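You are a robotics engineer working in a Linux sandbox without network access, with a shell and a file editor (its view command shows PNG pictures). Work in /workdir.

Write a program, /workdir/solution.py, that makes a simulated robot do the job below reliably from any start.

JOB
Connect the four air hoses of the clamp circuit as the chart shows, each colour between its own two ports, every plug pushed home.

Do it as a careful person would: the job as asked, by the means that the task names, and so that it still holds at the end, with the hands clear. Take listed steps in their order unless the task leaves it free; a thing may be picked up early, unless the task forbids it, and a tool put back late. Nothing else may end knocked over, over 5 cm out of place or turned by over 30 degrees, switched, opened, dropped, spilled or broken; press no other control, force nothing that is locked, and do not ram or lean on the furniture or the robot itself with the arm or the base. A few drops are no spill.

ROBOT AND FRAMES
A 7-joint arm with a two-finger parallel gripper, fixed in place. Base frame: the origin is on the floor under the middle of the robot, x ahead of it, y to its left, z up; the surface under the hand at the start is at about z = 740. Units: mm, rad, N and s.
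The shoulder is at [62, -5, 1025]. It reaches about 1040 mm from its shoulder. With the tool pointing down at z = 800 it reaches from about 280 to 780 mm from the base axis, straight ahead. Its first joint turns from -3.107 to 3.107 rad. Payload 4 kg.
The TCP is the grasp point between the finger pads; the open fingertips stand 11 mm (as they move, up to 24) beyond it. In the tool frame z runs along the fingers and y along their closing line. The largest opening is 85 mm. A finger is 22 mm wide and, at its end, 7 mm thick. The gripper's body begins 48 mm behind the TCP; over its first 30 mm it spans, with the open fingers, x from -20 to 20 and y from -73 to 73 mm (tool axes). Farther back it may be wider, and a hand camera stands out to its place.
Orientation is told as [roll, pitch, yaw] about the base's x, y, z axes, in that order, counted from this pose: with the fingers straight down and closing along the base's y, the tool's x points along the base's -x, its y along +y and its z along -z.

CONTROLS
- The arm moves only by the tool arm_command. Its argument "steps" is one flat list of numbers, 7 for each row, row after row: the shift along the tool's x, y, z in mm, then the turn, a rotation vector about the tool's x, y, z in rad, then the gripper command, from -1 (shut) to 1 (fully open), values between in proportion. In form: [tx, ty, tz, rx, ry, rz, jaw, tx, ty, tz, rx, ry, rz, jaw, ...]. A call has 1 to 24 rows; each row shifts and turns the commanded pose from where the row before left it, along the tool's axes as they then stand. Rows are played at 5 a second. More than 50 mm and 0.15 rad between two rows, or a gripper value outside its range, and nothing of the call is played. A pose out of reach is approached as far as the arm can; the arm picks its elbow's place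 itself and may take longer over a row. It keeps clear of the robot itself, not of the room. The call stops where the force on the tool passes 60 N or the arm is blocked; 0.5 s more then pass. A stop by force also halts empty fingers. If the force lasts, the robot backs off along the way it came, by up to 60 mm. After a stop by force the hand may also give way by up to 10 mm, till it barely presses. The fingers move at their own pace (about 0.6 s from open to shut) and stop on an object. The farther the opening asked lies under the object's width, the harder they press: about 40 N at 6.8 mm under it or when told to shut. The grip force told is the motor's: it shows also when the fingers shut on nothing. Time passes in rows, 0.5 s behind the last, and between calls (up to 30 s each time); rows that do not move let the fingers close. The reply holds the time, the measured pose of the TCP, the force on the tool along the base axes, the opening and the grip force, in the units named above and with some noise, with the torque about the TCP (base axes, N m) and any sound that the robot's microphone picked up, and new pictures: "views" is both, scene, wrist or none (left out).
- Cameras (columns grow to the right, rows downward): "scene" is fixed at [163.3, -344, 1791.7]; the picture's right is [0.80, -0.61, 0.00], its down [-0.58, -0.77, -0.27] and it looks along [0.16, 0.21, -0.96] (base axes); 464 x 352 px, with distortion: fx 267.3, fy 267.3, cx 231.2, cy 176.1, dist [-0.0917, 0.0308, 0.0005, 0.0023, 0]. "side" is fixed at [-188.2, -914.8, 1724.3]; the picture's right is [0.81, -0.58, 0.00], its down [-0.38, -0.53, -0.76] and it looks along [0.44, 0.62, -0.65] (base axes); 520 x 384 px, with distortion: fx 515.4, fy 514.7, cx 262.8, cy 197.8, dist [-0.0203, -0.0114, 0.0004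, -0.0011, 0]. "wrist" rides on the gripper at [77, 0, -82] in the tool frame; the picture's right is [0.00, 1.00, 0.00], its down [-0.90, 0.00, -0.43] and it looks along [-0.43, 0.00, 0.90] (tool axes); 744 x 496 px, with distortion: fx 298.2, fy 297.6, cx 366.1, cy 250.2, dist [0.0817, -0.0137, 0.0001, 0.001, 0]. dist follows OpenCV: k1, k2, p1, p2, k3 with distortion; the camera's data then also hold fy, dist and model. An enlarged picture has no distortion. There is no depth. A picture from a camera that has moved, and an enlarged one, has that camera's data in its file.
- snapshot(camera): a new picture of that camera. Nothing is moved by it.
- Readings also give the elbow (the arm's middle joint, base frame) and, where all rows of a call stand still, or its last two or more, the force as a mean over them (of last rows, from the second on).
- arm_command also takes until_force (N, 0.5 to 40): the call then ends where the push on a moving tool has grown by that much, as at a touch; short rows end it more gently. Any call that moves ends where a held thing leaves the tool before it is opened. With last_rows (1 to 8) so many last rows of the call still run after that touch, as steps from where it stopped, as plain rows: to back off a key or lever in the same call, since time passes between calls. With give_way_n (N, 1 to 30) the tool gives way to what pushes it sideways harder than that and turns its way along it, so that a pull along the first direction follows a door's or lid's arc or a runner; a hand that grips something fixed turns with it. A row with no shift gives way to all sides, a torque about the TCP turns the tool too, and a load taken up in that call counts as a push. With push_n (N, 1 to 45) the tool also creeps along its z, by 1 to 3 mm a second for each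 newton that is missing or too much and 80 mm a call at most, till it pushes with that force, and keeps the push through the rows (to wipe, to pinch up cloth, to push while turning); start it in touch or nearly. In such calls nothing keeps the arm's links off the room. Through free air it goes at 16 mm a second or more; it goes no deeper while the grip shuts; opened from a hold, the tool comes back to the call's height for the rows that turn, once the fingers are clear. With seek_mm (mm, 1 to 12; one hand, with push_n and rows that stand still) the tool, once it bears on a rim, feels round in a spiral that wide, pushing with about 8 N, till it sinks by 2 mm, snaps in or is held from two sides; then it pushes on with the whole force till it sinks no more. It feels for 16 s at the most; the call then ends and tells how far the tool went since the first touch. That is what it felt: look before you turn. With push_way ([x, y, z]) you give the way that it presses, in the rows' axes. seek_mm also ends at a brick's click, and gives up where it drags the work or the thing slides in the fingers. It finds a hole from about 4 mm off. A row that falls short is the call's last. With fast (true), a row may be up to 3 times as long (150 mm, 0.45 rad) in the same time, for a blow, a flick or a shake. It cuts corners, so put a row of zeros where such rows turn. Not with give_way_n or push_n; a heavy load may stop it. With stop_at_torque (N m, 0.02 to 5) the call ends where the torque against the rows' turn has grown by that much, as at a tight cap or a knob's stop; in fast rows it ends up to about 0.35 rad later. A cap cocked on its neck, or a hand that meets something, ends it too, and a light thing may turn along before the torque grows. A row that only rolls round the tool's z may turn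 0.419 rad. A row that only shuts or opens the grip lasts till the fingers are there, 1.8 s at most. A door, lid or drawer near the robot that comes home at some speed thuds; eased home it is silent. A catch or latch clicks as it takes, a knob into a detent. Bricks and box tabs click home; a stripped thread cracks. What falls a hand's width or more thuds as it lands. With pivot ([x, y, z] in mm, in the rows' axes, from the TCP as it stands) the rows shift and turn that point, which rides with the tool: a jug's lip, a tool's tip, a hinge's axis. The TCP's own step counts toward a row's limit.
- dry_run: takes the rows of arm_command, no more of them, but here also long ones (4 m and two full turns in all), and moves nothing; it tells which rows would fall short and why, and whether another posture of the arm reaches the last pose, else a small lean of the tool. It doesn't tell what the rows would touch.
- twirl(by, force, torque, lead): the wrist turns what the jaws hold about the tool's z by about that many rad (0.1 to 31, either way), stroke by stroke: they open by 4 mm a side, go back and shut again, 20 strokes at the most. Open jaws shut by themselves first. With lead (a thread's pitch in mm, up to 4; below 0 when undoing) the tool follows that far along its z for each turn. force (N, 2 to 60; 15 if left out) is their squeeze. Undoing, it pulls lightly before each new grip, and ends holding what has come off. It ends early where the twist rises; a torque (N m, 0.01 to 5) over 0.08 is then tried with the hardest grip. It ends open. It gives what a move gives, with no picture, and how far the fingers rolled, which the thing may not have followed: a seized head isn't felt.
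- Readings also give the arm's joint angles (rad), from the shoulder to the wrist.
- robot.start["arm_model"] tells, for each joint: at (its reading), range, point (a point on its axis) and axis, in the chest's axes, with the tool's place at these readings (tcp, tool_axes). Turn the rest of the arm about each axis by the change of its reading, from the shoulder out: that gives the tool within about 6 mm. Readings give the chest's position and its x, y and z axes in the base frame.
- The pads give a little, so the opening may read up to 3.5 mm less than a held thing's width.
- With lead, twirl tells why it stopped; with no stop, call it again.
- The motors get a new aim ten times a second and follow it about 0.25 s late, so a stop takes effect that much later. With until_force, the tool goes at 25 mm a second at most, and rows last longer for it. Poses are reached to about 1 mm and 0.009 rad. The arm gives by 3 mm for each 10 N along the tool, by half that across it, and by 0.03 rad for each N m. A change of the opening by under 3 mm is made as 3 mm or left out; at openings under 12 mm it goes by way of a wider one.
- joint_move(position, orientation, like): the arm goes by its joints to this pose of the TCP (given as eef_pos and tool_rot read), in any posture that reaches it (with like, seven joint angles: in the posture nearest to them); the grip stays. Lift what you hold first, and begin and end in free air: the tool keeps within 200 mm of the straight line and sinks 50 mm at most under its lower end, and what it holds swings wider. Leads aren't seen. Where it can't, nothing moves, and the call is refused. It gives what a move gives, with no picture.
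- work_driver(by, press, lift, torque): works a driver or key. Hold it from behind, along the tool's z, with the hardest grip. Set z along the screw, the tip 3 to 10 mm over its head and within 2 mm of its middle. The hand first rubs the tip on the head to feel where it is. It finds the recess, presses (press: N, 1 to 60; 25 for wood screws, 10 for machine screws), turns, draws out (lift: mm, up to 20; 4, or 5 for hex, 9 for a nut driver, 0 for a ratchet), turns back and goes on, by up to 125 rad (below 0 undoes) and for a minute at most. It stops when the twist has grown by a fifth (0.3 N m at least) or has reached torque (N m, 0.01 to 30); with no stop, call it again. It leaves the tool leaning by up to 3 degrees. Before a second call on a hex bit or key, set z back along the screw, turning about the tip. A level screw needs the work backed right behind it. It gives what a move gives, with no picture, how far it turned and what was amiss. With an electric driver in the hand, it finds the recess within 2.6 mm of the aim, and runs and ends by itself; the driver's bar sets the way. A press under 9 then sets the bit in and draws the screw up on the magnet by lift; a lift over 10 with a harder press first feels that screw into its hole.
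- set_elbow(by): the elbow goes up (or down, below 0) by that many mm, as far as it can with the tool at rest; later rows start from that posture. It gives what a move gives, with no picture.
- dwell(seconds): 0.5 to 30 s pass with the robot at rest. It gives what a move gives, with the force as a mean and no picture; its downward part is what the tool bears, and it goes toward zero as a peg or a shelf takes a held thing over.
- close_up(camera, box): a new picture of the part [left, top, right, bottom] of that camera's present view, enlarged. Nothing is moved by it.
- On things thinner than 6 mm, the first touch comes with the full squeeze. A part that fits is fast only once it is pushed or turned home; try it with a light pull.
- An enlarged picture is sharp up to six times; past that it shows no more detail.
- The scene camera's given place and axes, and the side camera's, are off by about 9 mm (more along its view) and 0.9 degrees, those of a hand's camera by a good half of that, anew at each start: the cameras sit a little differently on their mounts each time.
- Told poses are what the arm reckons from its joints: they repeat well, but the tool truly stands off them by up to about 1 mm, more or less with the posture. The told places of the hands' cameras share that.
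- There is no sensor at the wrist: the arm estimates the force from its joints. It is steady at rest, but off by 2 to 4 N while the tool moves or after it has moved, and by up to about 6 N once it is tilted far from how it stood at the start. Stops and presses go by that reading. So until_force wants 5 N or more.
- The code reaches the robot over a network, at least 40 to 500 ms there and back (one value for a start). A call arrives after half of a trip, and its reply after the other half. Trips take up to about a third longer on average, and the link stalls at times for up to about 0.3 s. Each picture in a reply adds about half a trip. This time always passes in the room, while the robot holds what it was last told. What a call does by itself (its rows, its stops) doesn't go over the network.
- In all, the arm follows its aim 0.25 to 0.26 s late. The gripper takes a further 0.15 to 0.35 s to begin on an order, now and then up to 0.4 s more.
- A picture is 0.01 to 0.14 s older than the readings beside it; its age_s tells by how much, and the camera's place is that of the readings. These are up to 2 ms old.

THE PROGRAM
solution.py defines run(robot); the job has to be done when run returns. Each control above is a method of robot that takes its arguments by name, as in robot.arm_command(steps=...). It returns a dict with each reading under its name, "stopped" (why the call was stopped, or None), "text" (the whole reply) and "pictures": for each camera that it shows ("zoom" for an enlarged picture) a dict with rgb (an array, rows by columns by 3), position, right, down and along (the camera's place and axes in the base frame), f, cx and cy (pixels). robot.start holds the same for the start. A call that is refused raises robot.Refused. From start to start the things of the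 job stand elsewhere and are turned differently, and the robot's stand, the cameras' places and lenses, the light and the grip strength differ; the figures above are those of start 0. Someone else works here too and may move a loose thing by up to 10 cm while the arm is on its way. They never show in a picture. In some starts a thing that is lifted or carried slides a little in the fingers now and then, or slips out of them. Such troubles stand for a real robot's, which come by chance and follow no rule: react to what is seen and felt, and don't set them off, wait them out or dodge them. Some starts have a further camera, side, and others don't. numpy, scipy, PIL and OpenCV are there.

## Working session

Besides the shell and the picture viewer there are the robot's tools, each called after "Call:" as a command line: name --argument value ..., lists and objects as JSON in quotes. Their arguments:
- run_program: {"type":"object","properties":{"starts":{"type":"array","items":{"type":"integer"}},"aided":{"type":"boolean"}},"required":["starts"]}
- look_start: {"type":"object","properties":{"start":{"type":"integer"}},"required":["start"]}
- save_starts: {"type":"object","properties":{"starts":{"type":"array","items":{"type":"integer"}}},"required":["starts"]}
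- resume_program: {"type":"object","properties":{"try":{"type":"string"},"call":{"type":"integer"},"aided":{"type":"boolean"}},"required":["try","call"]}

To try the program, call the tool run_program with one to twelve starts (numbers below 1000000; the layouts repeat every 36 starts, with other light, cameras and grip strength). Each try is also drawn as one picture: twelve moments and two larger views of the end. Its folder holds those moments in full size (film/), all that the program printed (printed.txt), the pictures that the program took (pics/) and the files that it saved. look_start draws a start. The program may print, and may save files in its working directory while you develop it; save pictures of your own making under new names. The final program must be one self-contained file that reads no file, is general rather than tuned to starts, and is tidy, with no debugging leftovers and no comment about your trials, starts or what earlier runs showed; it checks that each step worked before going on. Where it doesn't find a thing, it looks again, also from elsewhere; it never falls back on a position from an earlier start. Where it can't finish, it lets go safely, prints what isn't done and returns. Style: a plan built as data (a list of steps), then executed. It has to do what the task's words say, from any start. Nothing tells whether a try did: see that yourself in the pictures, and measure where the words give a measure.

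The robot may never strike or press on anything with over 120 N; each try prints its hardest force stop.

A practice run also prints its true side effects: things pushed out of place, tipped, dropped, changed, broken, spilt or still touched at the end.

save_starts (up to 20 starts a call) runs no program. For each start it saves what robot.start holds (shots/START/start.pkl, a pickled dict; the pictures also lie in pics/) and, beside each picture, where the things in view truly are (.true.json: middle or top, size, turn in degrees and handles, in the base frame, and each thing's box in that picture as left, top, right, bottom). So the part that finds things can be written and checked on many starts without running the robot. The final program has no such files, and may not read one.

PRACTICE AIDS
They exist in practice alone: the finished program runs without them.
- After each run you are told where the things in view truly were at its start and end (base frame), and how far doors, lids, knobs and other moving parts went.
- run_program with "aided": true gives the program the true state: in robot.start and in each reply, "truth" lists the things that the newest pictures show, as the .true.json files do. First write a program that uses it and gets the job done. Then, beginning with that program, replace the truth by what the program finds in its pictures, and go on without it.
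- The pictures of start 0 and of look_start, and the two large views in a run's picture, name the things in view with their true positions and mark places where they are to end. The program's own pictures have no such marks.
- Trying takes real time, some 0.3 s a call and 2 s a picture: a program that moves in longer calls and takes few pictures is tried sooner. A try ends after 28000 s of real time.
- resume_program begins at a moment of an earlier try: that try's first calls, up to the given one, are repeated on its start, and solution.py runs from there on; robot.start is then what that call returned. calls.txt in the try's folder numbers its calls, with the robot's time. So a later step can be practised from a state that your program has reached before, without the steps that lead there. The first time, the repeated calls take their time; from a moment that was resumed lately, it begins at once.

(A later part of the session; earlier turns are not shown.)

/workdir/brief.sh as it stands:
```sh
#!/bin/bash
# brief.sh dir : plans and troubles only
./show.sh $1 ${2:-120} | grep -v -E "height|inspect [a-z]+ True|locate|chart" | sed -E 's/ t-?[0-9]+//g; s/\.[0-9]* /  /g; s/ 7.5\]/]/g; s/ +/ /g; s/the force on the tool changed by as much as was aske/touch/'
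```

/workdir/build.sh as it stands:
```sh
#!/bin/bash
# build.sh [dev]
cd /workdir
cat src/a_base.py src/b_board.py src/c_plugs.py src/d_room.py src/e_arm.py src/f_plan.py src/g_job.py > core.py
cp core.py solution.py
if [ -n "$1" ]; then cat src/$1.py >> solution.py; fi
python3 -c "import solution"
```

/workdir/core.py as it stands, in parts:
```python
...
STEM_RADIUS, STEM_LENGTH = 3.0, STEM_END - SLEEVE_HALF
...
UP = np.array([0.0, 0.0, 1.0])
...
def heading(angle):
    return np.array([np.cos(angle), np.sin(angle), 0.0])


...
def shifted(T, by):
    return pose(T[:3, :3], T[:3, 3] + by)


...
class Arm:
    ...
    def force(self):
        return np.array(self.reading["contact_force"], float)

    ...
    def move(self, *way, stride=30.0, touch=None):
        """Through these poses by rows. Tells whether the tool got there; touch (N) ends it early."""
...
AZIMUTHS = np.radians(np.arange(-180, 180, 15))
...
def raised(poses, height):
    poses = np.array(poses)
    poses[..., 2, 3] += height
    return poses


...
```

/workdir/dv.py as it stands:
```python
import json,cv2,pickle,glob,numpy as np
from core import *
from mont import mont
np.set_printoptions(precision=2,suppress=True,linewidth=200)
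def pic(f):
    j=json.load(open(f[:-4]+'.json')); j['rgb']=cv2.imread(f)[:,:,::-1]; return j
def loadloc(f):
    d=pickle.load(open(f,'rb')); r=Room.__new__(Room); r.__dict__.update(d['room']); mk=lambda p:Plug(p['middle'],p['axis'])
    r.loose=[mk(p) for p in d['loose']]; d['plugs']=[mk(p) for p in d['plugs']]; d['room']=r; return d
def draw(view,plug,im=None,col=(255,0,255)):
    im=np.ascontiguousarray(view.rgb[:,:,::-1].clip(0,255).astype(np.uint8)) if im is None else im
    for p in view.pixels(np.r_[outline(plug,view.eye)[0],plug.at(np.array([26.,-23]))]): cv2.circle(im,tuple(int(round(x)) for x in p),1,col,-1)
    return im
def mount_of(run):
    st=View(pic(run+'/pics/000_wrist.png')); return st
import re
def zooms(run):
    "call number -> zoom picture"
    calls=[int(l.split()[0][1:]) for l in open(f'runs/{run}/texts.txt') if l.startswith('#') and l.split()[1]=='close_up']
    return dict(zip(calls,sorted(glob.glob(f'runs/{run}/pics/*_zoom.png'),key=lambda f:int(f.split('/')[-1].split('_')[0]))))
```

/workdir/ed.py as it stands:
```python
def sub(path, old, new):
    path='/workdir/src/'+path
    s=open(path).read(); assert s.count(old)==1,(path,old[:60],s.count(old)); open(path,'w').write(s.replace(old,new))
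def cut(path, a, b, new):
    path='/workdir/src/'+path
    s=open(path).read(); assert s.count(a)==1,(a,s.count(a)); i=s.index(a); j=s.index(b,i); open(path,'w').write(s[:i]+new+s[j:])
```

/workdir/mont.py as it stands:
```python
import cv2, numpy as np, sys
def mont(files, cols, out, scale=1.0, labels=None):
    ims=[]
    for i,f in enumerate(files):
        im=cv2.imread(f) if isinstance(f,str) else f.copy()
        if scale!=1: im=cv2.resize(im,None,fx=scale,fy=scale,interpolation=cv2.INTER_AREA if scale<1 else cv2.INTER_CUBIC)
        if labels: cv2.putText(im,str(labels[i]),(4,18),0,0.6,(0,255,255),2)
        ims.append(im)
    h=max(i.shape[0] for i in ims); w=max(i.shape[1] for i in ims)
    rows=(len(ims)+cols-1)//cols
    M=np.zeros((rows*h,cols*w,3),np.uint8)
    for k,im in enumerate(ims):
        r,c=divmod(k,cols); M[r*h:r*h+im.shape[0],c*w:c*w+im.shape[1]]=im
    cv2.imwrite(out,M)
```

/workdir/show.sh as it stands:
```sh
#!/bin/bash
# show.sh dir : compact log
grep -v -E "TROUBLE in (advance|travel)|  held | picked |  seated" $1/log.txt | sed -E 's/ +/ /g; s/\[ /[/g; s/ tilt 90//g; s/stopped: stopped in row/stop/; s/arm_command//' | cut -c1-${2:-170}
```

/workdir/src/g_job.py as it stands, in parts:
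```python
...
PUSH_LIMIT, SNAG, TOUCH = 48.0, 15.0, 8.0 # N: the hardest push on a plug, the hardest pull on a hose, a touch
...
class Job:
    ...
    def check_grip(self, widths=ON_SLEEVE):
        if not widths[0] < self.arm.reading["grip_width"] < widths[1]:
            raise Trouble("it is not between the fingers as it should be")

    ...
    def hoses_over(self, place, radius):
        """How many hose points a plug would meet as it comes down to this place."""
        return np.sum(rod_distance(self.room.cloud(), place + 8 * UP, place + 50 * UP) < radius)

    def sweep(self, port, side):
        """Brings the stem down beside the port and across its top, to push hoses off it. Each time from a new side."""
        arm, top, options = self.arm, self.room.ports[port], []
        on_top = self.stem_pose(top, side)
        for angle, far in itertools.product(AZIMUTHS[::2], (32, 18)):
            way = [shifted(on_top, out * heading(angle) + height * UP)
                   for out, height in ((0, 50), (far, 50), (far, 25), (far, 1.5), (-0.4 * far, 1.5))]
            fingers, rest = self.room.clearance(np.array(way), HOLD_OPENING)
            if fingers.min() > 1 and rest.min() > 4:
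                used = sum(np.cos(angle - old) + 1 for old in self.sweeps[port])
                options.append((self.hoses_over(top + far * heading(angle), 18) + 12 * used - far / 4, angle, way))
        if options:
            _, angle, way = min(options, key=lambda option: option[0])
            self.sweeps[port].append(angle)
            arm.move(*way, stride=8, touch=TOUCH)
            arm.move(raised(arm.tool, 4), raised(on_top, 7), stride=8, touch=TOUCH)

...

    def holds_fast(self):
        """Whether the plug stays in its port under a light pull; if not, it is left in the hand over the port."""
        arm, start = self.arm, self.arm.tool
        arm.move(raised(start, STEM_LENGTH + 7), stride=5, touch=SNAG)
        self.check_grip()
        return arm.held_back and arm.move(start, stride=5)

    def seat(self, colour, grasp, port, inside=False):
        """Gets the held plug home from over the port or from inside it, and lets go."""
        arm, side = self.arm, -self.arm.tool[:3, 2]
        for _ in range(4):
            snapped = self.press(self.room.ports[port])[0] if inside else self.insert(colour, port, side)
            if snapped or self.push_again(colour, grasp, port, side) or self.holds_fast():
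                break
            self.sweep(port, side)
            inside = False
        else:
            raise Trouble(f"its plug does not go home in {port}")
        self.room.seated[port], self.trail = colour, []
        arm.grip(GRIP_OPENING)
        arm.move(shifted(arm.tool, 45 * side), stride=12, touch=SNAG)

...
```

View /workdir/v/m.png

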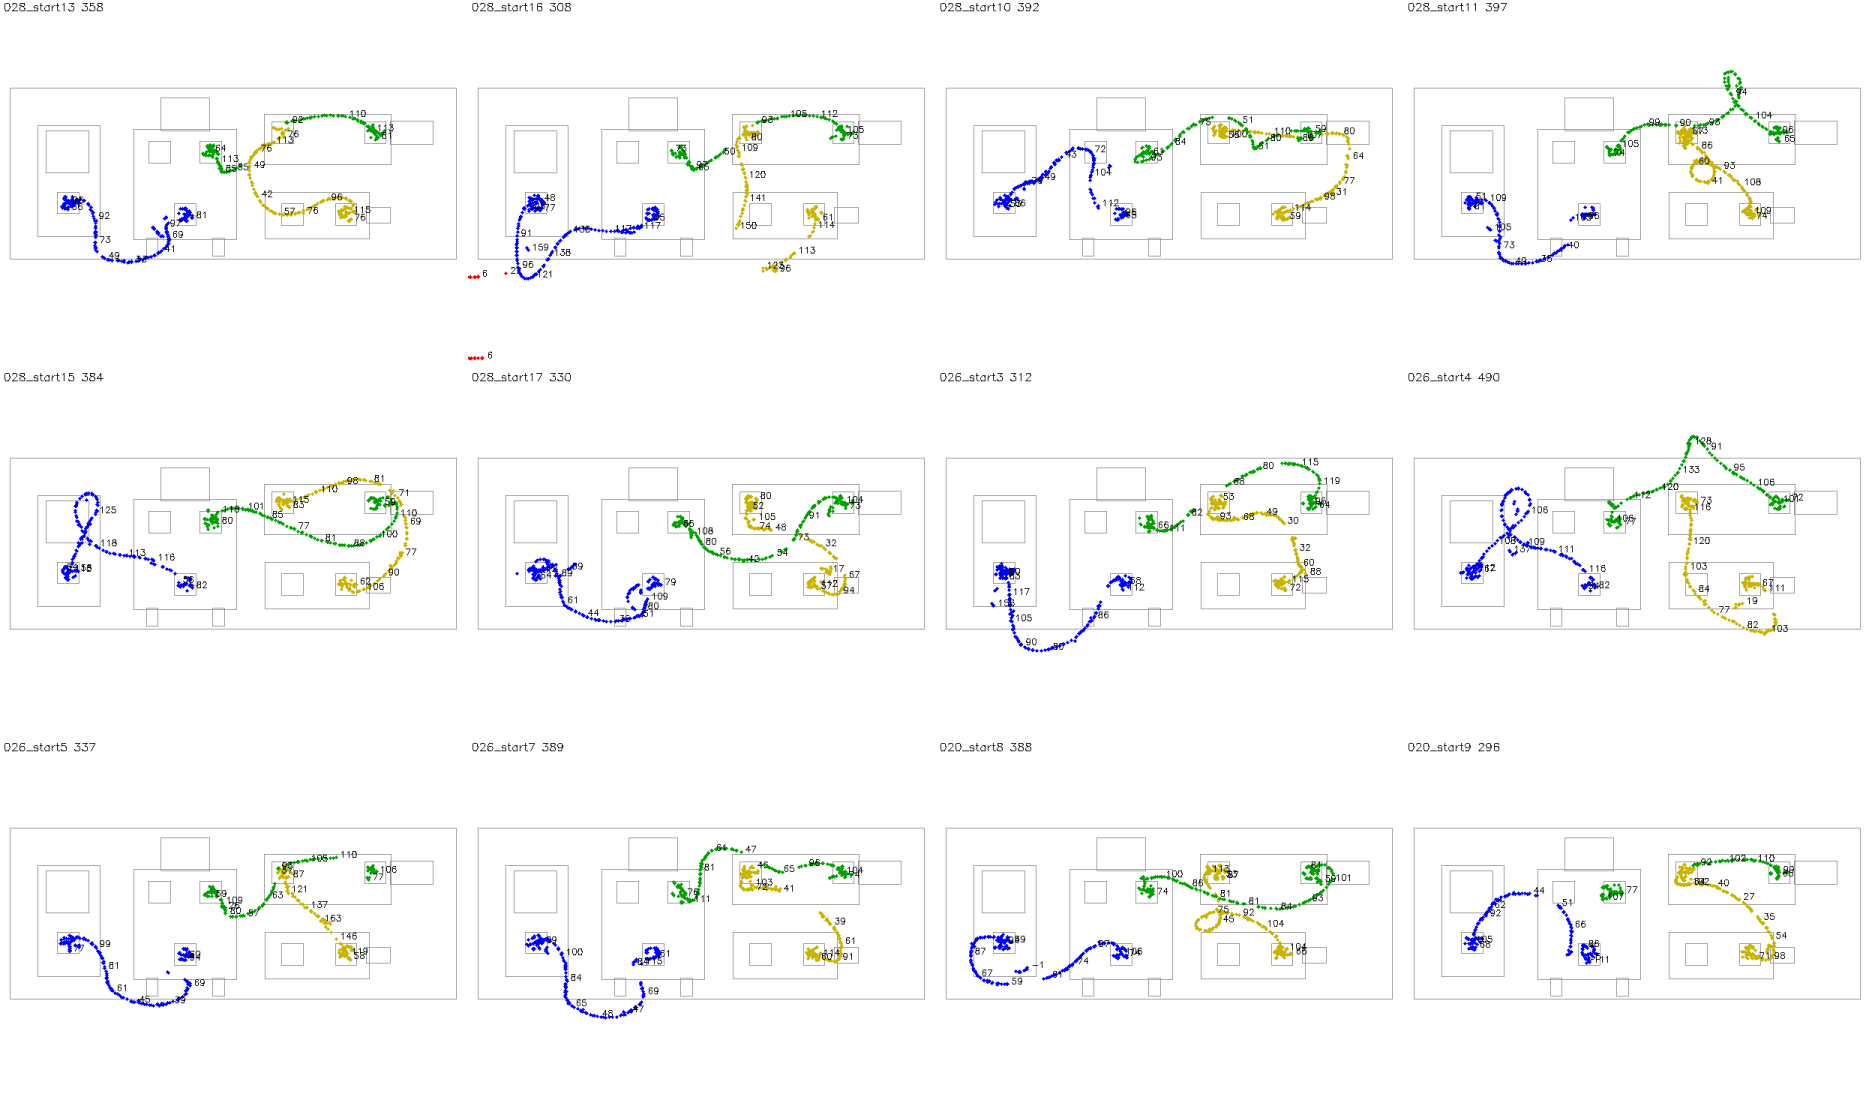

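```bash
cd /workdir && cp -r src src_v6 && cat > e10.py <<'E'
from ed import *
cut('g_job.py','    def holds_fast(self):','    def seat(self','''    def holds_fast(self):
        """Whether the plug stays in its port under a light pull; if not, it is left in the hand over the port."""
        arm, start, rest = self.arm, self.arm.tool, self.arm.force
        for height in np.arange(2, STEM_LENGTH + 8, 2):
            arm.move(raised(start, height))
            self.check_grip()
            if rest[2] - arm.force[2] > SNAG:
                arm.move(start)
                return True
        return False

''')
sub('g_job.py','''        for angle, far in itertools.product(AZIMUTHS[::2], (32, 18)):
            way = [shifted(on_top, out * heading(angle) + height * UP)
                   for out, height in ((0, 50), (far, 50), (far, 25), (far, 1.5), (-0.4 * far, 1.5))]''','''        for angle, far, past in itertools.product(AZIMUTHS[::2], (32, 18), (30, 12)):
            way = [shifted(on_top, out * heading(angle) + height * UP)
                   for out, height in ((0, 50), (far, 50), (far, 25), (far, 1.5), (0, 1.5), (-past, 1.5))]''')
sub('g_job.py','''                options.append((self.hoses_over(top + far * heading(angle), 18) + 12 * used - far / 4, angle, way))''','''                cost = self.hoses_over(top + far * heading(angle), 18) + 12 * used - (far + past) / 4
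                options.append((cost, angle, way))''')
E
python3 e10.py && ./build.sh s1
```

```text
(no output)
```

Call:
resume_program --try "028_start13" --call 372 --aided true

```text
start 13: the program ran to its end; ended at 951 s after 24 calls; force stops 0; side effects: none; picture: runs/031_start13/film.png
truly, at the start (base frame, mm): blue air hose middle [588.0, -306.0, 743.0]; blue hose plug middle [590.0, -199.0, 747.0], turned 71.0 degrees; blue hose plug middle [666.0, -234.0, 747.0], turned 62.0 degrees; red air hose middle [346.0, 362.0, 743.0]; red hose plug middle [325.0, 258.0, 747.0], turned 109.0 degrees; red hose plug middle [407.0, 275.0, 747.0], turned 102.0 degrees; yellow air hose middle [330.0, -399.0, 743.0]; yellow hose plug middle [324.0, -293.0, 747.0], turned 71.0 degrees; yellow hose plug middle [403.0, -321.0, 747.0], turned 58.0 degrees; green air hose middle [626.0, 394.0, 743.0]; green hose plug middle [554.0, 315.0, 747.0], turned 61.0 degrees; green hose plug middle [634.0, 288.0, 747.0], turned 91.0 degrees
truly, at the end (base frame, mm): blue air hose middle [370.0, 108.0, 817.0]; blue hose plug middle [400.0, 170.0, 810.0], turned -31.0 degrees; blue hose plug middle [388.0, 50.0, 810.0], turned 31.0 degrees; red air hose middle [382.0, -134.0, 810.0]; red hose plug middle [388.0, -59.0, 810.0], turned 74.0 degrees; red hose plug middle [270.0, -184.0, 749.0], turned -66.0 degrees; yellow air hose middle [430.0, -60.0, 819.0]; yellow hose plug middle [472.0, -50.0, 810.0], turned -165.0 degrees; yellow hose plug middle [388.0, -115.0, 810.0], turned -104.0 degrees; green air hose middle [466.0, -45.0, 825.0]; green hose plug middle [472.0, -145.0, 810.0], turned -164.0 degrees; green hose plug middle [452.0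, 24.0, 810.0], turned 105.0 degrees
over 17
#4 924s  SWEEP None {'IN': array([-180.])}
#19 940s  press True depth 13.5 peak 40
#19 940s  seated
```

```bash
cd /workdir && python3 -c "
from dv import *
ims=[cv2.imread(f) for f in sorted(glob.glob('runs/031_start13/pics/*.png'))]
ims=[cv2.resize(i,(500,333)) for i in ims]
cv2.imwrite('v/m.png',np.hstack(ims))
"; cat runs/030_start7/log.txt | cut -c1-150
```

```text
over 0
#1 722s  held d [ 0.2  0.  -0.7] taken [-5.67, 0.0, 19.83] lean 33.8 err [-1.8 -2.3  1.2] tilt 4
#3 724s  held d [ 1.   0.  -1.7] taken [-5.67, 0.0, 19.83] lean 26.6 err [-3.1 -3.2  2.3] tilt 7
#9 734s  press False depth -0.5 peak 18
#12 737s  held d [ 1.2  0.  -1.7] taken [-5.67, 0.0, 19.83] lean 27.2 err [-2.4 -2.1  2.7] tilt 15
#17 745s  press False depth -0.1 peak 21
#21 757s  SWEEP None {'PULL': array([-180.])}
#23 759s  held d [ 1.1  0.  -1.7] taken [-5.67, 0.0, 19.83] lean 27.0 err [-2.3 -2.8  2. ] tilt 14
#28 767s  press False depth -0.3 peak 21
#31 770s  held d [ 1.   0.  -1.5] taken [-5.67, 0.0, 19.83] lean 27.6 err [-2.8 -2.6  2.5] tilt 14
#36 778s  press False depth -0.7 peak 20
#39 781s  held d [ 0.9  0.  -1.5] taken [-5.67, 0.0, 19.83] lean 27.7 err [-2.4 -2.2  2.5] tilt 14
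#53 804s  press False depth 4.5 peak 48
#54 804s  held d [ 0.1  0.  -0.5] taken [-5.67, 0.0, 19.83] lean 32.1 err [-1.8 -1.8  1. ] tilt 11
#54 804s  seated
#55 804s  held d [ 0.   0.  -0.4] taken [-5.67, 0.0, 19.83] lean 32.5 err [-1.8 -1.8  0.9] tilt 11
#69 827s  press True depth 16.2 peak 37
#69 827s  PUSH_AGAIN True {}
```

View /workdir/v/m.png

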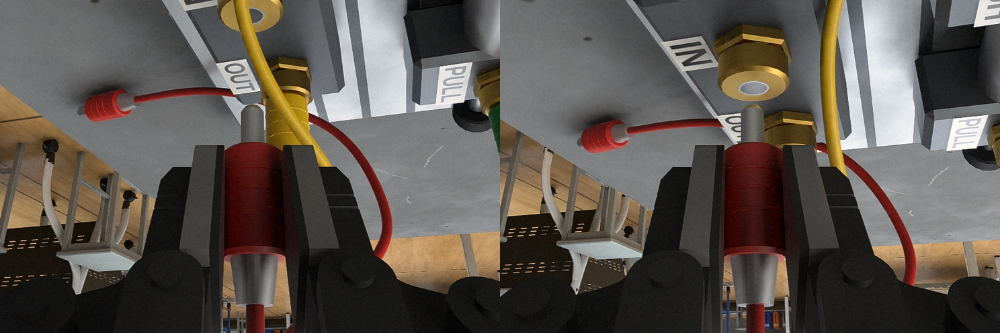

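```bash
cd /workdir && cat > t47.py <<'E'
import sys,re,glob
n=0;one=0
for pat in sys.argv[1:]:
  for f in sorted(glob.glob(f'runs/{pat}*/log.txt')):
    seq=[];head=''
    def flush():
        global n,one
        k=sum(s[0] in 'x+j' for s in seq)
        n+=k>0; one+=k==1
        if k>1: print(f[5:-8],head,' '.join(seq))
    last=''
    for l in open(f):
        if l.startswith('  plan'):
            flush(); seq=[]; head=l.split()[1]+' L'+re.search(r'lean (\d+)',l)[1]
        elif ' held ' in l:
            m=re.search(r'lean ([-\d.]+).*tilt (\d+)',l); last=m and '%.0f/%s'%(float(m[1]),m[2]) or '?'
        elif 'HIDDEN' in l: last='hid'
        elif ' press ' in l:
            d=float(re.search(r'depth ([-\d.]+)',l)[1]); seq.append(('+' if 'True' in l else 'x' if d<4 else 'j')+'('+last+')')
        elif 'SWEEP' in l: seq.append('S')
    flush()
print(n,one)
E
python3 t47.py 020 026 028
```

```text
020_start11 PULL L45 x(39/1) x(42/5) x(40/3) j(41/4) j(37/1) j(42/1) j(40/2)
020_start3 AIR L45 j(42/3) j(43/0) j(45/0) j(47/1)
020_start4 OUT L45 x(46/0) x(46/0) +(46/1)
020_start4 PUSH L55 x(47/1) +(48/3)
020_start4 AIR L45 x(46/1) x(46/1) +(47/0)
020_start4 P L45 x(46/1) x(46/0) +(46/0)
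020_start4 B L45 x(55/10) x(56/11) x(56/10) j(55/10) x(50/8) j(51/9) x(46/3) x(48/6)
020_start4 IN L35 x(38/3) +(38/2)
020_start5 B L45 j(43/2) j(46/3) j(47/3) j(48/2) j(37/2) j(37/3) j(37/3)
020_start5 A L35 j(32/4) j(35/1) j(34/3) j(32/4)
020_start7 OUT L45 x(57/9) x(58/10) x(58/10) x(58/10) x(58/11) x(58/11) x(58/12) x(59/12)
020_start7 OUT L45 x(46/1) x(47/1) x(48/0) x(48/0) x(48/1) x(48/0) x(49/0) x(49/1)
020_start7 P L45 x(43/0) x(44/1) x(43/0) x(44/1) x(43/0) x(44/1) +(44/1)
020_start7 PULL L35 j(39/4) x(24/4) x(44/24) j(39/2)
020_start7 B L55 x(60/4) x(60/4) x(59/4) +(60/4)
020_start7 PULL L55 x(54/1) x(53/0) x(53/1) x(53/1) x(54/1) x(54/0) x(55/3) x(54/2)
020_start7 PULL L45 x(45/1) x(45/1) x(45/1) x(46/2) x(46/1) x(46/1) x(46/1) x(46/2)
020_start7 PULL L45 x(45/1) x(45/1) x(45/2) x(45/1) x(45/1) x(45/1) x(44/1) x(45/2)
020_start7 IN L35 x(40/2) x(40/1) x(39/0) x(41/1) x(43/0) x(42/1) +(42/0)
020_start7 A L55 x(63/2) x(63/5) x(63/5) x(63/5) x(63/5) x(63/5) x(62/5) x(62/5)
020_start7 PULL L45 x(39/2) x(37/5) x(42/10) j(48/9) j(hid) j(hid) j(hid) j(hid)
020_start7 PULL L35 j(27/9) j(38/11) x(33/8) x(33/8) j(33/8) j(33/9) x(33/8) x(32/7)
020_start9 IN L35 j(50/4) +(48/3)
026_start4 A L45 j(43/1) +(40/3)
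026_start7 PULL L35 x(35/4) x(28/6) S x(27/14) x(27/15) j(28/15) S +(32/8)
028_start13 IN L35 j(38/1) j(40/1) S j(36/2) j(37/1) S j(37/2) j(37/3) S j(37/2) x(31/6) x(34/3) S j(35/1) x(34/0) x(34/0) S +(33/0)
028_start15 PULL L55 x(58/6) x(58/6) S x(58/6) x(58/6) +(58/6)
028_start16 IN L35 x(41/0) j(40/0) S j(40/2) x(hid) x(40/2) S j(40/3) x(hid) x(hid) S x(41/2) x(39/2)
156 128
```

```bash
cd /workdir && ./build.sh dev
```

```text
(no output)
```

Call:
run_program --starts '[36,37,38,42,44,45,48,50]' --aided true

```text
start 36: the program ran to its end; ended at 1138 s after 436 calls; force stops 0; side effects: none; picture: runs/032_start36/film.png
truly, at the start (base frame, mm): blue air hose middle [669.0, -470.0, 743.0]; blue hose plug middle [587.0, -402.0, 747.0], turned 123.0 degrees; blue hose plug middle [661.0, -364.0, 747.0], turned 114.0 degrees; red air hose middle [301.0, 282.0, 743.0]; red hose plug middle [312.0, 176.0, 747.0], turned 126.0 degrees; red hose plug middle [385.0, 217.0, 747.0], turned 120.0 degrees; yellow air hose middle [414.0, -473.0, 743.0]; yellow hose plug middle [441.0, -370.0, 747.0], turned 53.0 degrees; yellow hose plug middle [507.0, -422.0, 747.0], turned 40.0 degrees; green air hose middle [501.0, 257.0, 743.0]; green hose plug middle [442.0, 168.0, 747.0], turned 69.0 degrees; green hose plug middle [525.0, 154.0, 747.0], turned 60.0 degrees
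truly, at the end (base frame, mm): blue air hose middle [370.0, 40.0, 867.0]; blue hose plug middle [400.0, 70.0, 810.0], turned 117.0 degrees; blue hose plug middle [388.0, -50.0, 810.0], turned 16.0 degrees; red air hose middle [449.0, -115.0, 884.0]; red hose plug middle [452.0, -24.0, 810.0], turned -131.0 degrees; red hose plug middle [388.0, -160.0, 810.0], turned 105.0 degrees; yellow air hose middle [427.0, -223.0, 824.0]; yellow hose plug middle [388.0, -215.0, 810.0], turned -120.0 degrees; yellow hose plug middle [472.0, -150.0, 811.0], turned 150.0 degrees; green air hose middle [451.0, -165.0, 845.0]; green hose plug middle [451.0, -76.0, 810.0], turned -30.0 degrees; green hose plug middle [472.0, -245.0, 811.0], turned -180.0 degrees
All four hoses are connected.

start 37: the program ran to its end; ended at 1479 s after 552 calls; force stops 0; side effects: none; picture: runs/032_start37/film.png
truly, at the start (base frame, mm): blue air hose middle [253.0, -734.0, 743.0]; blue hose plug middle [321.0, -652.0, 747.0], turned 33.0 degrees; blue hose plug middle [359.0, -727.0, 747.0], turned 24.0 degrees; red air hose middle [610.0, -92.0, 743.0]; red hose plug middle [526.0, -159.0, 747.0], turned 69.0 degrees; red hose plug middle [601.0, -198.0, 747.0], turned 62.0 degrees; yellow air hose middle [-29.0, -614.0, 743.0]; yellow hose plug middle [59.0, -553.0, 747.0], turned 13.0 degrees; yellow hose plug middle [76.0, -636.0, 747.0], turned 0.0 degrees; green air hose middle [695.0, -238.0, 743.0]; green hose plug middle [633.0, -324.0, 747.0], turned 68.0 degrees; green hose plug middle [715.0, -342.0, 747.0], turned 97.0 degrees
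truly, at the end (base frame, mm): blue air hose middle [428.0, -340.0, 842.0]; blue hose plug middle [380.0, -380.0, 810.0], turned -165.0 degrees; blue hose plug middle [474.0, -304.0, 810.0], turned 135.0 degrees; red air hose middle [399.0, -476.0, 853.0]; red hose plug middle [444.0, -407.0, 811.0], turned 135.0 degrees; red hose plug middle [303.0, -458.0, 811.0], turned -180.0 degrees; yellow air hose middle [294.0, -546.0, 830.0]; yellow hose plug middle [264.0, -497.0, 810.0], turned -150.0 degrees; yellow hose plug middle [369.0, -510.0, 810.0], turned 178.0 degrees; green air hose middle [372.0, -529.0, 860.0]; green hose plug middle [302.0, -577.0, 811.0], turned 135.0 degrees; green hose plug middle [408.0, -444.0, 810.0], turned -154.0 degrees
All four hoses are connected.

start 38: the program ran to its end; ended at 1210 s after 459 calls; force stops 0; side effects: none; picture: runs/032_start38/film.png
truly, at the start (base frame, mm): blue air hose middle [636.0, -312.0, 743.0]; blue hose plug middle [584.0, -219.0, 747.0], turned 101.0 degrees; blue hose plug middle [668.0, -210.0, 747.0], turned 93.0 degrees; red air hose middle [345.0, 336.0, 743.0]; red hose plug middle [302.0, 238.0, 747.0], turned 97.0 degrees; red hose plug middle [386.0, 238.0, 747.0], turned 90.0 degrees; yellow air hose middle [398.0, -452.0, 743.0]; yellow hose plug middle [325.0, -373.0, 747.0], turned 111.0 degrees; yellow hose plug middle [404.0, -345.0, 747.0], turned 98.0 degrees; green air hose middle [464.0, 342.0, 743.0]; green hose plug middle [470.0, 236.0, 747.0], turned 107.0 degrees; green hose plug middle [545.0, 273.0, 747.0], turned 136.0 degrees
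truly, at the end (base frame, mm): blue air hose middle [418.0, 42.0, 817.0]; blue hose plug middle [450.0, 120.0, 810.0], turned -49.0 degrees; blue hose plug middle [438.0, 0.0, 810.0], turned 135.0 degrees; red air hose middle [469.0, -61.0, 859.0]; red hose plug middle [438.0, -110.0, 810.0], turned 119.0 degrees; red hose plug middle [502.0, 26.0, 810.0], turned 104.0 degrees; yellow air hose middle [460.0, -102.0, 865.0]; yellow hose plug middle [438.0, -165.0, 810.0], turned -89.0 degrees; yellow hose plug middle [522.0, -100.0, 810.0], turned 13.0 degrees; green air hose middle [516.0, -119.0, 854.0]; green hose plug middle [522.0, -195.0, 810.0], turned 75.0 degrees; green hose plug middle [502.0, -26.0, 810.0], turned 91.0 degrees
All four hoses are connected.

start 42: the program ran to its end; ended at 1093 s after 413 calls; force stops 0; side effects: none; picture: runs/032_start42/film.png
truly, at the start (base frame, mm): blue air hose middle [545.0, -434.0, 743.0]; blue hose plug middle [473.0, -355.0, 747.0], turned 114.0 degrees; blue hose plug middle [553.0, -328.0, 747.0], turned 106.0 degrees; red air hose middle [328.0, 269.0, 743.0]; red hose plug middle [248.0, 198.0, 747.0], turned 65.0 degrees; red hose plug middle [324.0, 162.0, 747.0], turned 58.0 degrees; yellow air hose middle [367.0, -455.0, 743.0]; yellow hose plug middle [342.0, -350.0, 747.0], turned 81.0 degrees; yellow hose plug middle [425.0, -365.0, 747.0], turned 68.0 degrees; green air hose middle [405.0, 356.0, 743.0]; green hose plug middle [344.0, 269.0, 747.0], turned -103.0 degrees; green hose plug middle [427.0, 252.0, 747.0], turned -28.0 degrees
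truly, at the end (base frame, mm): blue air hose middle [359.0, 61.0, 843.0]; blue hose plug middle [400.0, 120.0, 810.0], turned 74.0 degrees; blue hose plug middle [388.0, 0.0, 810.0], turned 120.0 degrees; red air hose middle [416.0, -54.0, 829.0]; red hose plug middle [452.0, 26.0, 810.0], turned 89.0 degrees; red hose plug middle [388.0, -110.0, 810.0], turned 31.0 degrees; yellow air hose middle [424.0, -104.0, 832.0]; yellow hose plug middle [388.0, -165.0, 810.0], turned -104.0 degrees; yellow hose plug middle [472.0, -100.0, 811.0], turned 75.0 degrees; green air hose middle [479.0, -111.0, 823.0]; green hose plug middle [472.0, -195.0, 810.0], turned 136.0 degrees; green hose plug middle [452.0, -26.0, 810.0], turned 133.0 degrees
All four hoses are connected.

start 44: the program ran to its end; ended at 2682 s after 952 calls; force stops 0; side effects: none; picture: runs/032_start44/film.png
truly, at the start (base frame, mm): blue air hose middle [243.0, -774.0, 743.0]; blue hose plug middle [238.0, -667.0, 747.0], turned 75.0 degrees; blue hose plug middle [316.0, -696.0, 747.0], turned 66.0 degrees; red air hose middle [617.0, -177.0, 743.0]; red hose plug middle [511.0, -185.0, 747.0], turned 35.0 degrees; red hose plug middle [550.0, -259.0, 747.0], turned 29.0 degrees; yellow air hose middle [50.0, -692.0, 743.0]; yellow hose plug middle [86.0, -591.0, 747.0], turned 49.0 degrees; yellow hose plug middle [148.0, -648.0, 747.0], turned 36.0 degrees; green air hose middle [735.0, -188.0, 743.0]; green hose plug middle [629.0, -200.0, 747.0], turned -141.0 degrees; green hose plug middle [670.0, -273.0, 747.0], turned 45.0 degrees
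truly, at the end (base frame, mm): blue air hose middle [446.0, -347.0, 822.0]; blue hose plug middle [474.0, -304.0, 811.0], turned -102.0 degrees; blue hose plug middle [381.0, -381.0, 810.0], turned 147.0 degrees; red air hose middle [369.0, -438.0, 817.0]; red hose plug middle [303.0, -458.0, 810.0], turned 121.0 degrees; red hose plug middle [444.0, -407.0, 810.0], turned 30.0 degrees; yellow air hose middle [294.0, -545.0, 827.0]; yellow hose plug middle [264.0, -497.0, 810.0], turned -149.0 degrees; yellow hose plug middle [369.0, -511.0, 810.0], turned 149.0 degrees; green air hose middle [371.0, -529.0, 859.0]; green hose plug middle [302.0, -577.0, 812.0], turned 132.0 degrees; green hose plug middle [408.0, -444.0, 810.0], turned -162.0 degrees
blue hose: the stem did not find the bore
All four hoses are connected.

start 45: the program ran to its end; ended at 1637 s after 757 calls; force stops 1, the hardest at 60 N; side effects: none; picture: runs/032_start45/film.png
truly, at the start (base frame, mm): blue air hose middle [590.0, -470.0, 743.0]; blue hose plug middle [590.0, -363.0, 747.0], turned 72.0 degrees; blue hose plug middle [667.0, -396.0, 747.0], turned 64.0 degrees; red air hose middle [302.0, 204.0, 743.0]; red hose plug middle [304.0, 97.0, 747.0], turned 123.0 degrees; red hose plug middle [381.0, 132.0, 747.0], turned 116.0 degrees; yellow air hose middle [328.0, -494.0, 743.0]; yellow hose plug middle [346.0, -388.0, 747.0], turned 58.0 degrees; yellow hose plug middle [416.0, -433.0, 747.0], turned 46.0 degrees; green air hose middle [594.0, 210.0, 743.0]; green hose plug middle [512.0, 143.0, 747.0], turned 53.0 degrees; green hose plug middle [586.0, 104.0, 747.0], turned 82.0 degrees
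truly, at the end (base frame, mm): blue air hose middle [409.0, -14.0, 846.0]; blue hose plug middle [450.0, 20.0, 810.0], turned 87.0 degrees; blue hose plug middle [438.0, -100.0, 810.0], turned 106.0 degrees; red air hose middle [506.0, -150.0, 834.0]; red hose plug middle [502.0, -74.0, 810.0], turned 93.0 degrees; red hose plug middle [438.0, -210.0, 811.0], turned -30.0 degrees; yellow air hose middle [452.0, -227.0, 840.0]; yellow hose plug middle [438.0, -265.0, 810.0], turned -103.0 degrees; yellow hose plug middle [521.0, -200.0, 810.0], turned -166.0 degrees; green air hose middle [514.0, -198.0, 825.0]; green hose plug middle [522.0, -295.0, 810.0], turned -179.0 degrees; green hose plug middle [502.0, -126.0, 810.0], turned 91.0 degrees
red hose: it is not between the fingers as it should be
red hose: the stem did not find the bore
All four hoses are connected.

start 48: the program ran to its end; ended at 1474 s after 611 calls; force stops 0; side effects: none; picture: runs/032_start48/film.png
truly, at the start (base frame, mm): blue air hose middle [380.0, -414.0, 743.0]; blue hose plug middle [360.0, -309.0, 747.0], turned 81.0 degrees; blue hose plug middle [442.0, -328.0, 747.0], turned 68.0 degrees; red air hose middle [309.0, 306.0, 743.0]; red hose plug middle [250.0, 217.0, 747.0], turned 87.0 degrees; red hose plug middle [333.0, 202.0, 747.0], turned 80.0 degrees; yellow air hose middle [372.0, -412.0, 745.0]; yellow hose plug middle [319.0, -321.0, 747.0], turned -159.0 degrees; yellow hose plug middle [405.0, -307.0, 747.0], turned 168.0 degrees; green air hose middle [614.0, 281.0, 743.0]; green hose plug middle [522.0, 229.0, 747.0], turned 43.0 degrees; green hose plug middle [588.0, 178.0, 747.0], turned 72.0 degrees
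truly, at the end (base frame, mm): blue air hose middle [371.0, 75.0, 834.0]; blue hose plug middle [388.0, 0.0, 810.0], turned -120.0 degrees; blue hose plug middle [400.0, 120.0, 810.0], turned -31.0 degrees; red air hose middle [449.0, -67.0, 882.0]; red hose plug middle [452.0, 25.0, 810.0], turned -58.0 degrees; red hose plug middle [388.0, -110.0, 810.0], turned 105.0 degrees; yellow air hose middle [443.0, -150.0, 844.0]; yellow hose plug middle [388.0, -165.0, 810.0], turned -103.0 degrees; yellow hose plug middle [472.0, -100.0, 811.0], turned -13.0 degrees; green air hose middle [475.0, -105.0, 823.0]; green hose plug middle [472.0, -195.0, 810.0], turned 143.0 degrees; green hose plug middle [452.0, -26.0, 810.0], turned 151.0 degrees
blue hose: it is not between the fingers as it should be
green hose: the stem did not find the bore
All four hoses are connected.

start 50: the program ran to its end; ended at 1377 s after 505 calls; force stops 0; side effects: none; picture: runs/032_start50/film.png
truly, at the start (base frame, mm): blue air hose middle [659.0, -494.0, 743.0]; blue hose plug middle [596.0, -407.0, 747.0], turned 108.0 degrees; blue hose plug middle [678.0, -389.0, 747.0], turned 100.0 degrees; red air hose middle [464.0, 255.0, 743.0]; red hose plug middle [414.0, 160.0, 747.0], turned 92.0 degrees; red hose plug middle [497.0, 153.0, 747.0], turned 86.0 degrees; yellow air hose middle [439.0, -522.0, 743.0]; yellow hose plug middle [358.0, -452.0, 747.0], turned 117.0 degrees; yellow hose plug middle [433.0, -416.0, 747.0], turned 104.0 degrees; green air hose middle [603.0, 236.0, 743.0]; green hose plug middle [553.0, 142.0, 747.0], turned 75.0 degrees; green hose plug middle [637.0, 135.0, 747.0], turned 105.0 degrees
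truly, at the end (base frame, mm): blue air hose middle [471.0, -14.0, 817.0]; blue hose plug middle [500.0, 20.0, 810.0], turned 106.0 degrees; blue hose plug middle [488.0, -100.0, 810.0], turned -16.0 degrees; red air hose middle [570.0, -151.0, 848.0]; red hose plug middle [552.0, -74.0, 810.0], turned 180.0 degrees; red hose plug middle [488.0, -210.0, 810.0], turned -120.0 degrees; yellow air hose middle [519.0, -234.0, 842.0]; yellow hose plug middle [488.0, -265.0, 810.0], turned -103.0 degrees; yellow hose plug middle [572.0, -200.0, 810.0], turned -149.0 degrees; green air hose middle [560.0, -200.0, 835.0]; green hose plug middle [572.0, -295.0, 810.0], turned 151.0 degrees; green hose plug middle [552.0, -126.0, 810.0], turned 88.0 degrees
All four hoses are connected.
```

```bash
cd /workdir; python3 t47.py 032; ./brief.sh runs/032_start44 130
```

```text
032_start37 PULL L45 x(41/14) +(49/10)
032_start44 AIR L35 j(44/29) j(29/57) j(40/77) S j(hid) j(hid) S j(hid) j(hid) j(hid) S j(hid) j(hid) j(hid) S j(hid) j(hid)
032_start44 PULL L45 S j(39/2) j(36/2)
032_start45 OUT L35 x(38/0) +(37/2)
#17 50s True board [380 -380 740.3] -45 fix [1 -1 -7.3] {'red': array([-6., 219.]), 'yellow': array([-18., -357.]), 'green
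 plan SHIFT from [-59 -359 ] h93 lean 90 cost 0 spot [-50 -330 ] h30
 plan OUT az 75 from [-49 -329 ] h30 lean 35 cost 0 spot [-14 -332 ] h-61
#82 261s press True depth 13 peak 20
 plan PUSH az 75 from [-10 -330 9.2] h-67 lean 35 cost 0 spot None
#121 359s press True depth 13 peak 21
 plan SHIFT from [102 -305 ] h114 lean 110 cost 0 spot [5 -330 ] h30
 plan AIR az -75 from [5 -329 ] h30 lean 35 cost 0 spot [-106 238 ] h169
#207 634s press False depth 9 peak 50
#229 666s press False depth 13 peak 52
#247 692s press False depth 13 peak 54
#247 692s PUSH_AGAIN False {}
#257 706s HOLDS_FAST False {}
#260 718s SWEEP None {'AIR': array([-180.])}
#261 718s HIDDEN
#263 721s HIDDEN
#282 750s press False depth 15 peak 50
#283 750s HIDDEN
#286 754s HIDDEN
#293 765s press False depth 15 peak 2
#294 765s HIDDEN
#298 780s SWEEP None {'AIR': array([-180., 0.])}
#300 781s HIDDEN
#306 791s press False depth 15 peak 3
#307 791s HIDDEN
#310 795s HIDDEN
#316 804s press False depth 15 peak 2
#317 804s HIDDEN
#320 808s HIDDEN
#329 822s press False depth 15 peak 8
#330 822s HIDDEN
#334 837s SWEEP None {'AIR': array([-180., 0., 60.])}
#336 839s HIDDEN
#345 853s press False depth 15 peak 2
#346 853s HIDDEN
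#349 856s HIDDEN
#355 866s press False depth 15 peak 3
#356 866s HIDDEN
#359 870s HIDDEN
#378 899s press False depth 13 peak 47
#379 899s HIDDEN
#383 914s SWEEP None {'AIR': array([-180., 0., 60., -120.])}
#385 916s HIDDEN
#391 925s press False depth 15 peak 4
#392 925s HIDDEN
#395 929s HIDDEN
#404 943s press False depth 15 peak 10
#405 943s HIDDEN
 #406 TROUBLE in insert the stem did not find the bore
 #406 TROUBLE in seat the stem did not find the bore
 #410 {'until_force': 8.0} stop 3: touch [] [138.5, -617.6, 794.3] F [0.1, -2.4, 5
 plan SHIFT from [3 -295 11.3] h115 lean 110 cost 1 spot [-50 -330 ] h30
 plan SHIFT from [-67 -319 11 ] h91 lean 110 cost 0 spot [-50 -330 ] h-60
 plan SHIFT from [-57 -331 ] h-20 lean 110 cost 3 spot [-50 -375 ] h-120
 plan AIR az -105 from [-55 -371 ] h-74 lean 45 cost 3 spot [-106 238 ] h169
#524 1401s press True depth 12 peak 27
 plan P az 150 from [-82 209 10.9] h139 lean 45 cost 0 spot None
#565 1499s press True depth 12 peak 28
 plan SHIFT from [129 282 ] h-105 lean 90 cost 0 spot [185 255 ] h-30
 plan SHIFT from [39 293 ] h-92 lean 70 cost 0 spot [5 235 ] h-60
 plan PULL az -180 from [5 234 ] h-61 lean 45 cost 0 spot [180 -332 ] h-89
#656 1849s SWEEP None {'AIR': array([-180., 0., 60., -120.]), 'PULL': array([-90.])}
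#683 1890s press False depth 13 peak 49
#699 1913s press False depth 15 peak 30
#699 1913s PUSH_AGAIN False {}
#703 1918s HOLDS_FAST True {}
 plan SHIFT from [173 -343 ] h-86 lean 35 cost 0 spot [115 -375 ] h-30
 plan SHIFT from [115 -374 ] h-87 lean 45 cost 0 spot [60 -375 ] h-90
 plan B az -135 from [61 -373 ] h-101 lean 45 cost 0 spot None
#794 2195s press True depth 13 peak 27
 plan IN az 165 from [-45 231 ] h-107 lean 45 cost 0 spot [167 -124 ] h29
#842 2366s press True depth 11 peak 25
 plan SHIFT from [163 -114 ] h-55 lean 90 cost 1 spot [-105 -240 ] h-90
 plan A az 75 from [-110 -234 9.6] h-95 lean 35 cost 0 spot None
#902 2547s press True depth 13 peak 19
calls 952 cpu 289Traceback (most recent call last):
  File "/workdir/t47.py", line 19, in <module>
    d=float(re.search(r'depth ([-\d.]+)',l)[1]); seq.append(('+' if 'True' in l else 'x' if d<4 else 'j')+'('+last+')')
            ~~~~~~~~~~~~~~~~~~~~~~~~~~~~~~~^^^
TypeError: 'NoneType' object is not subscriptable
```

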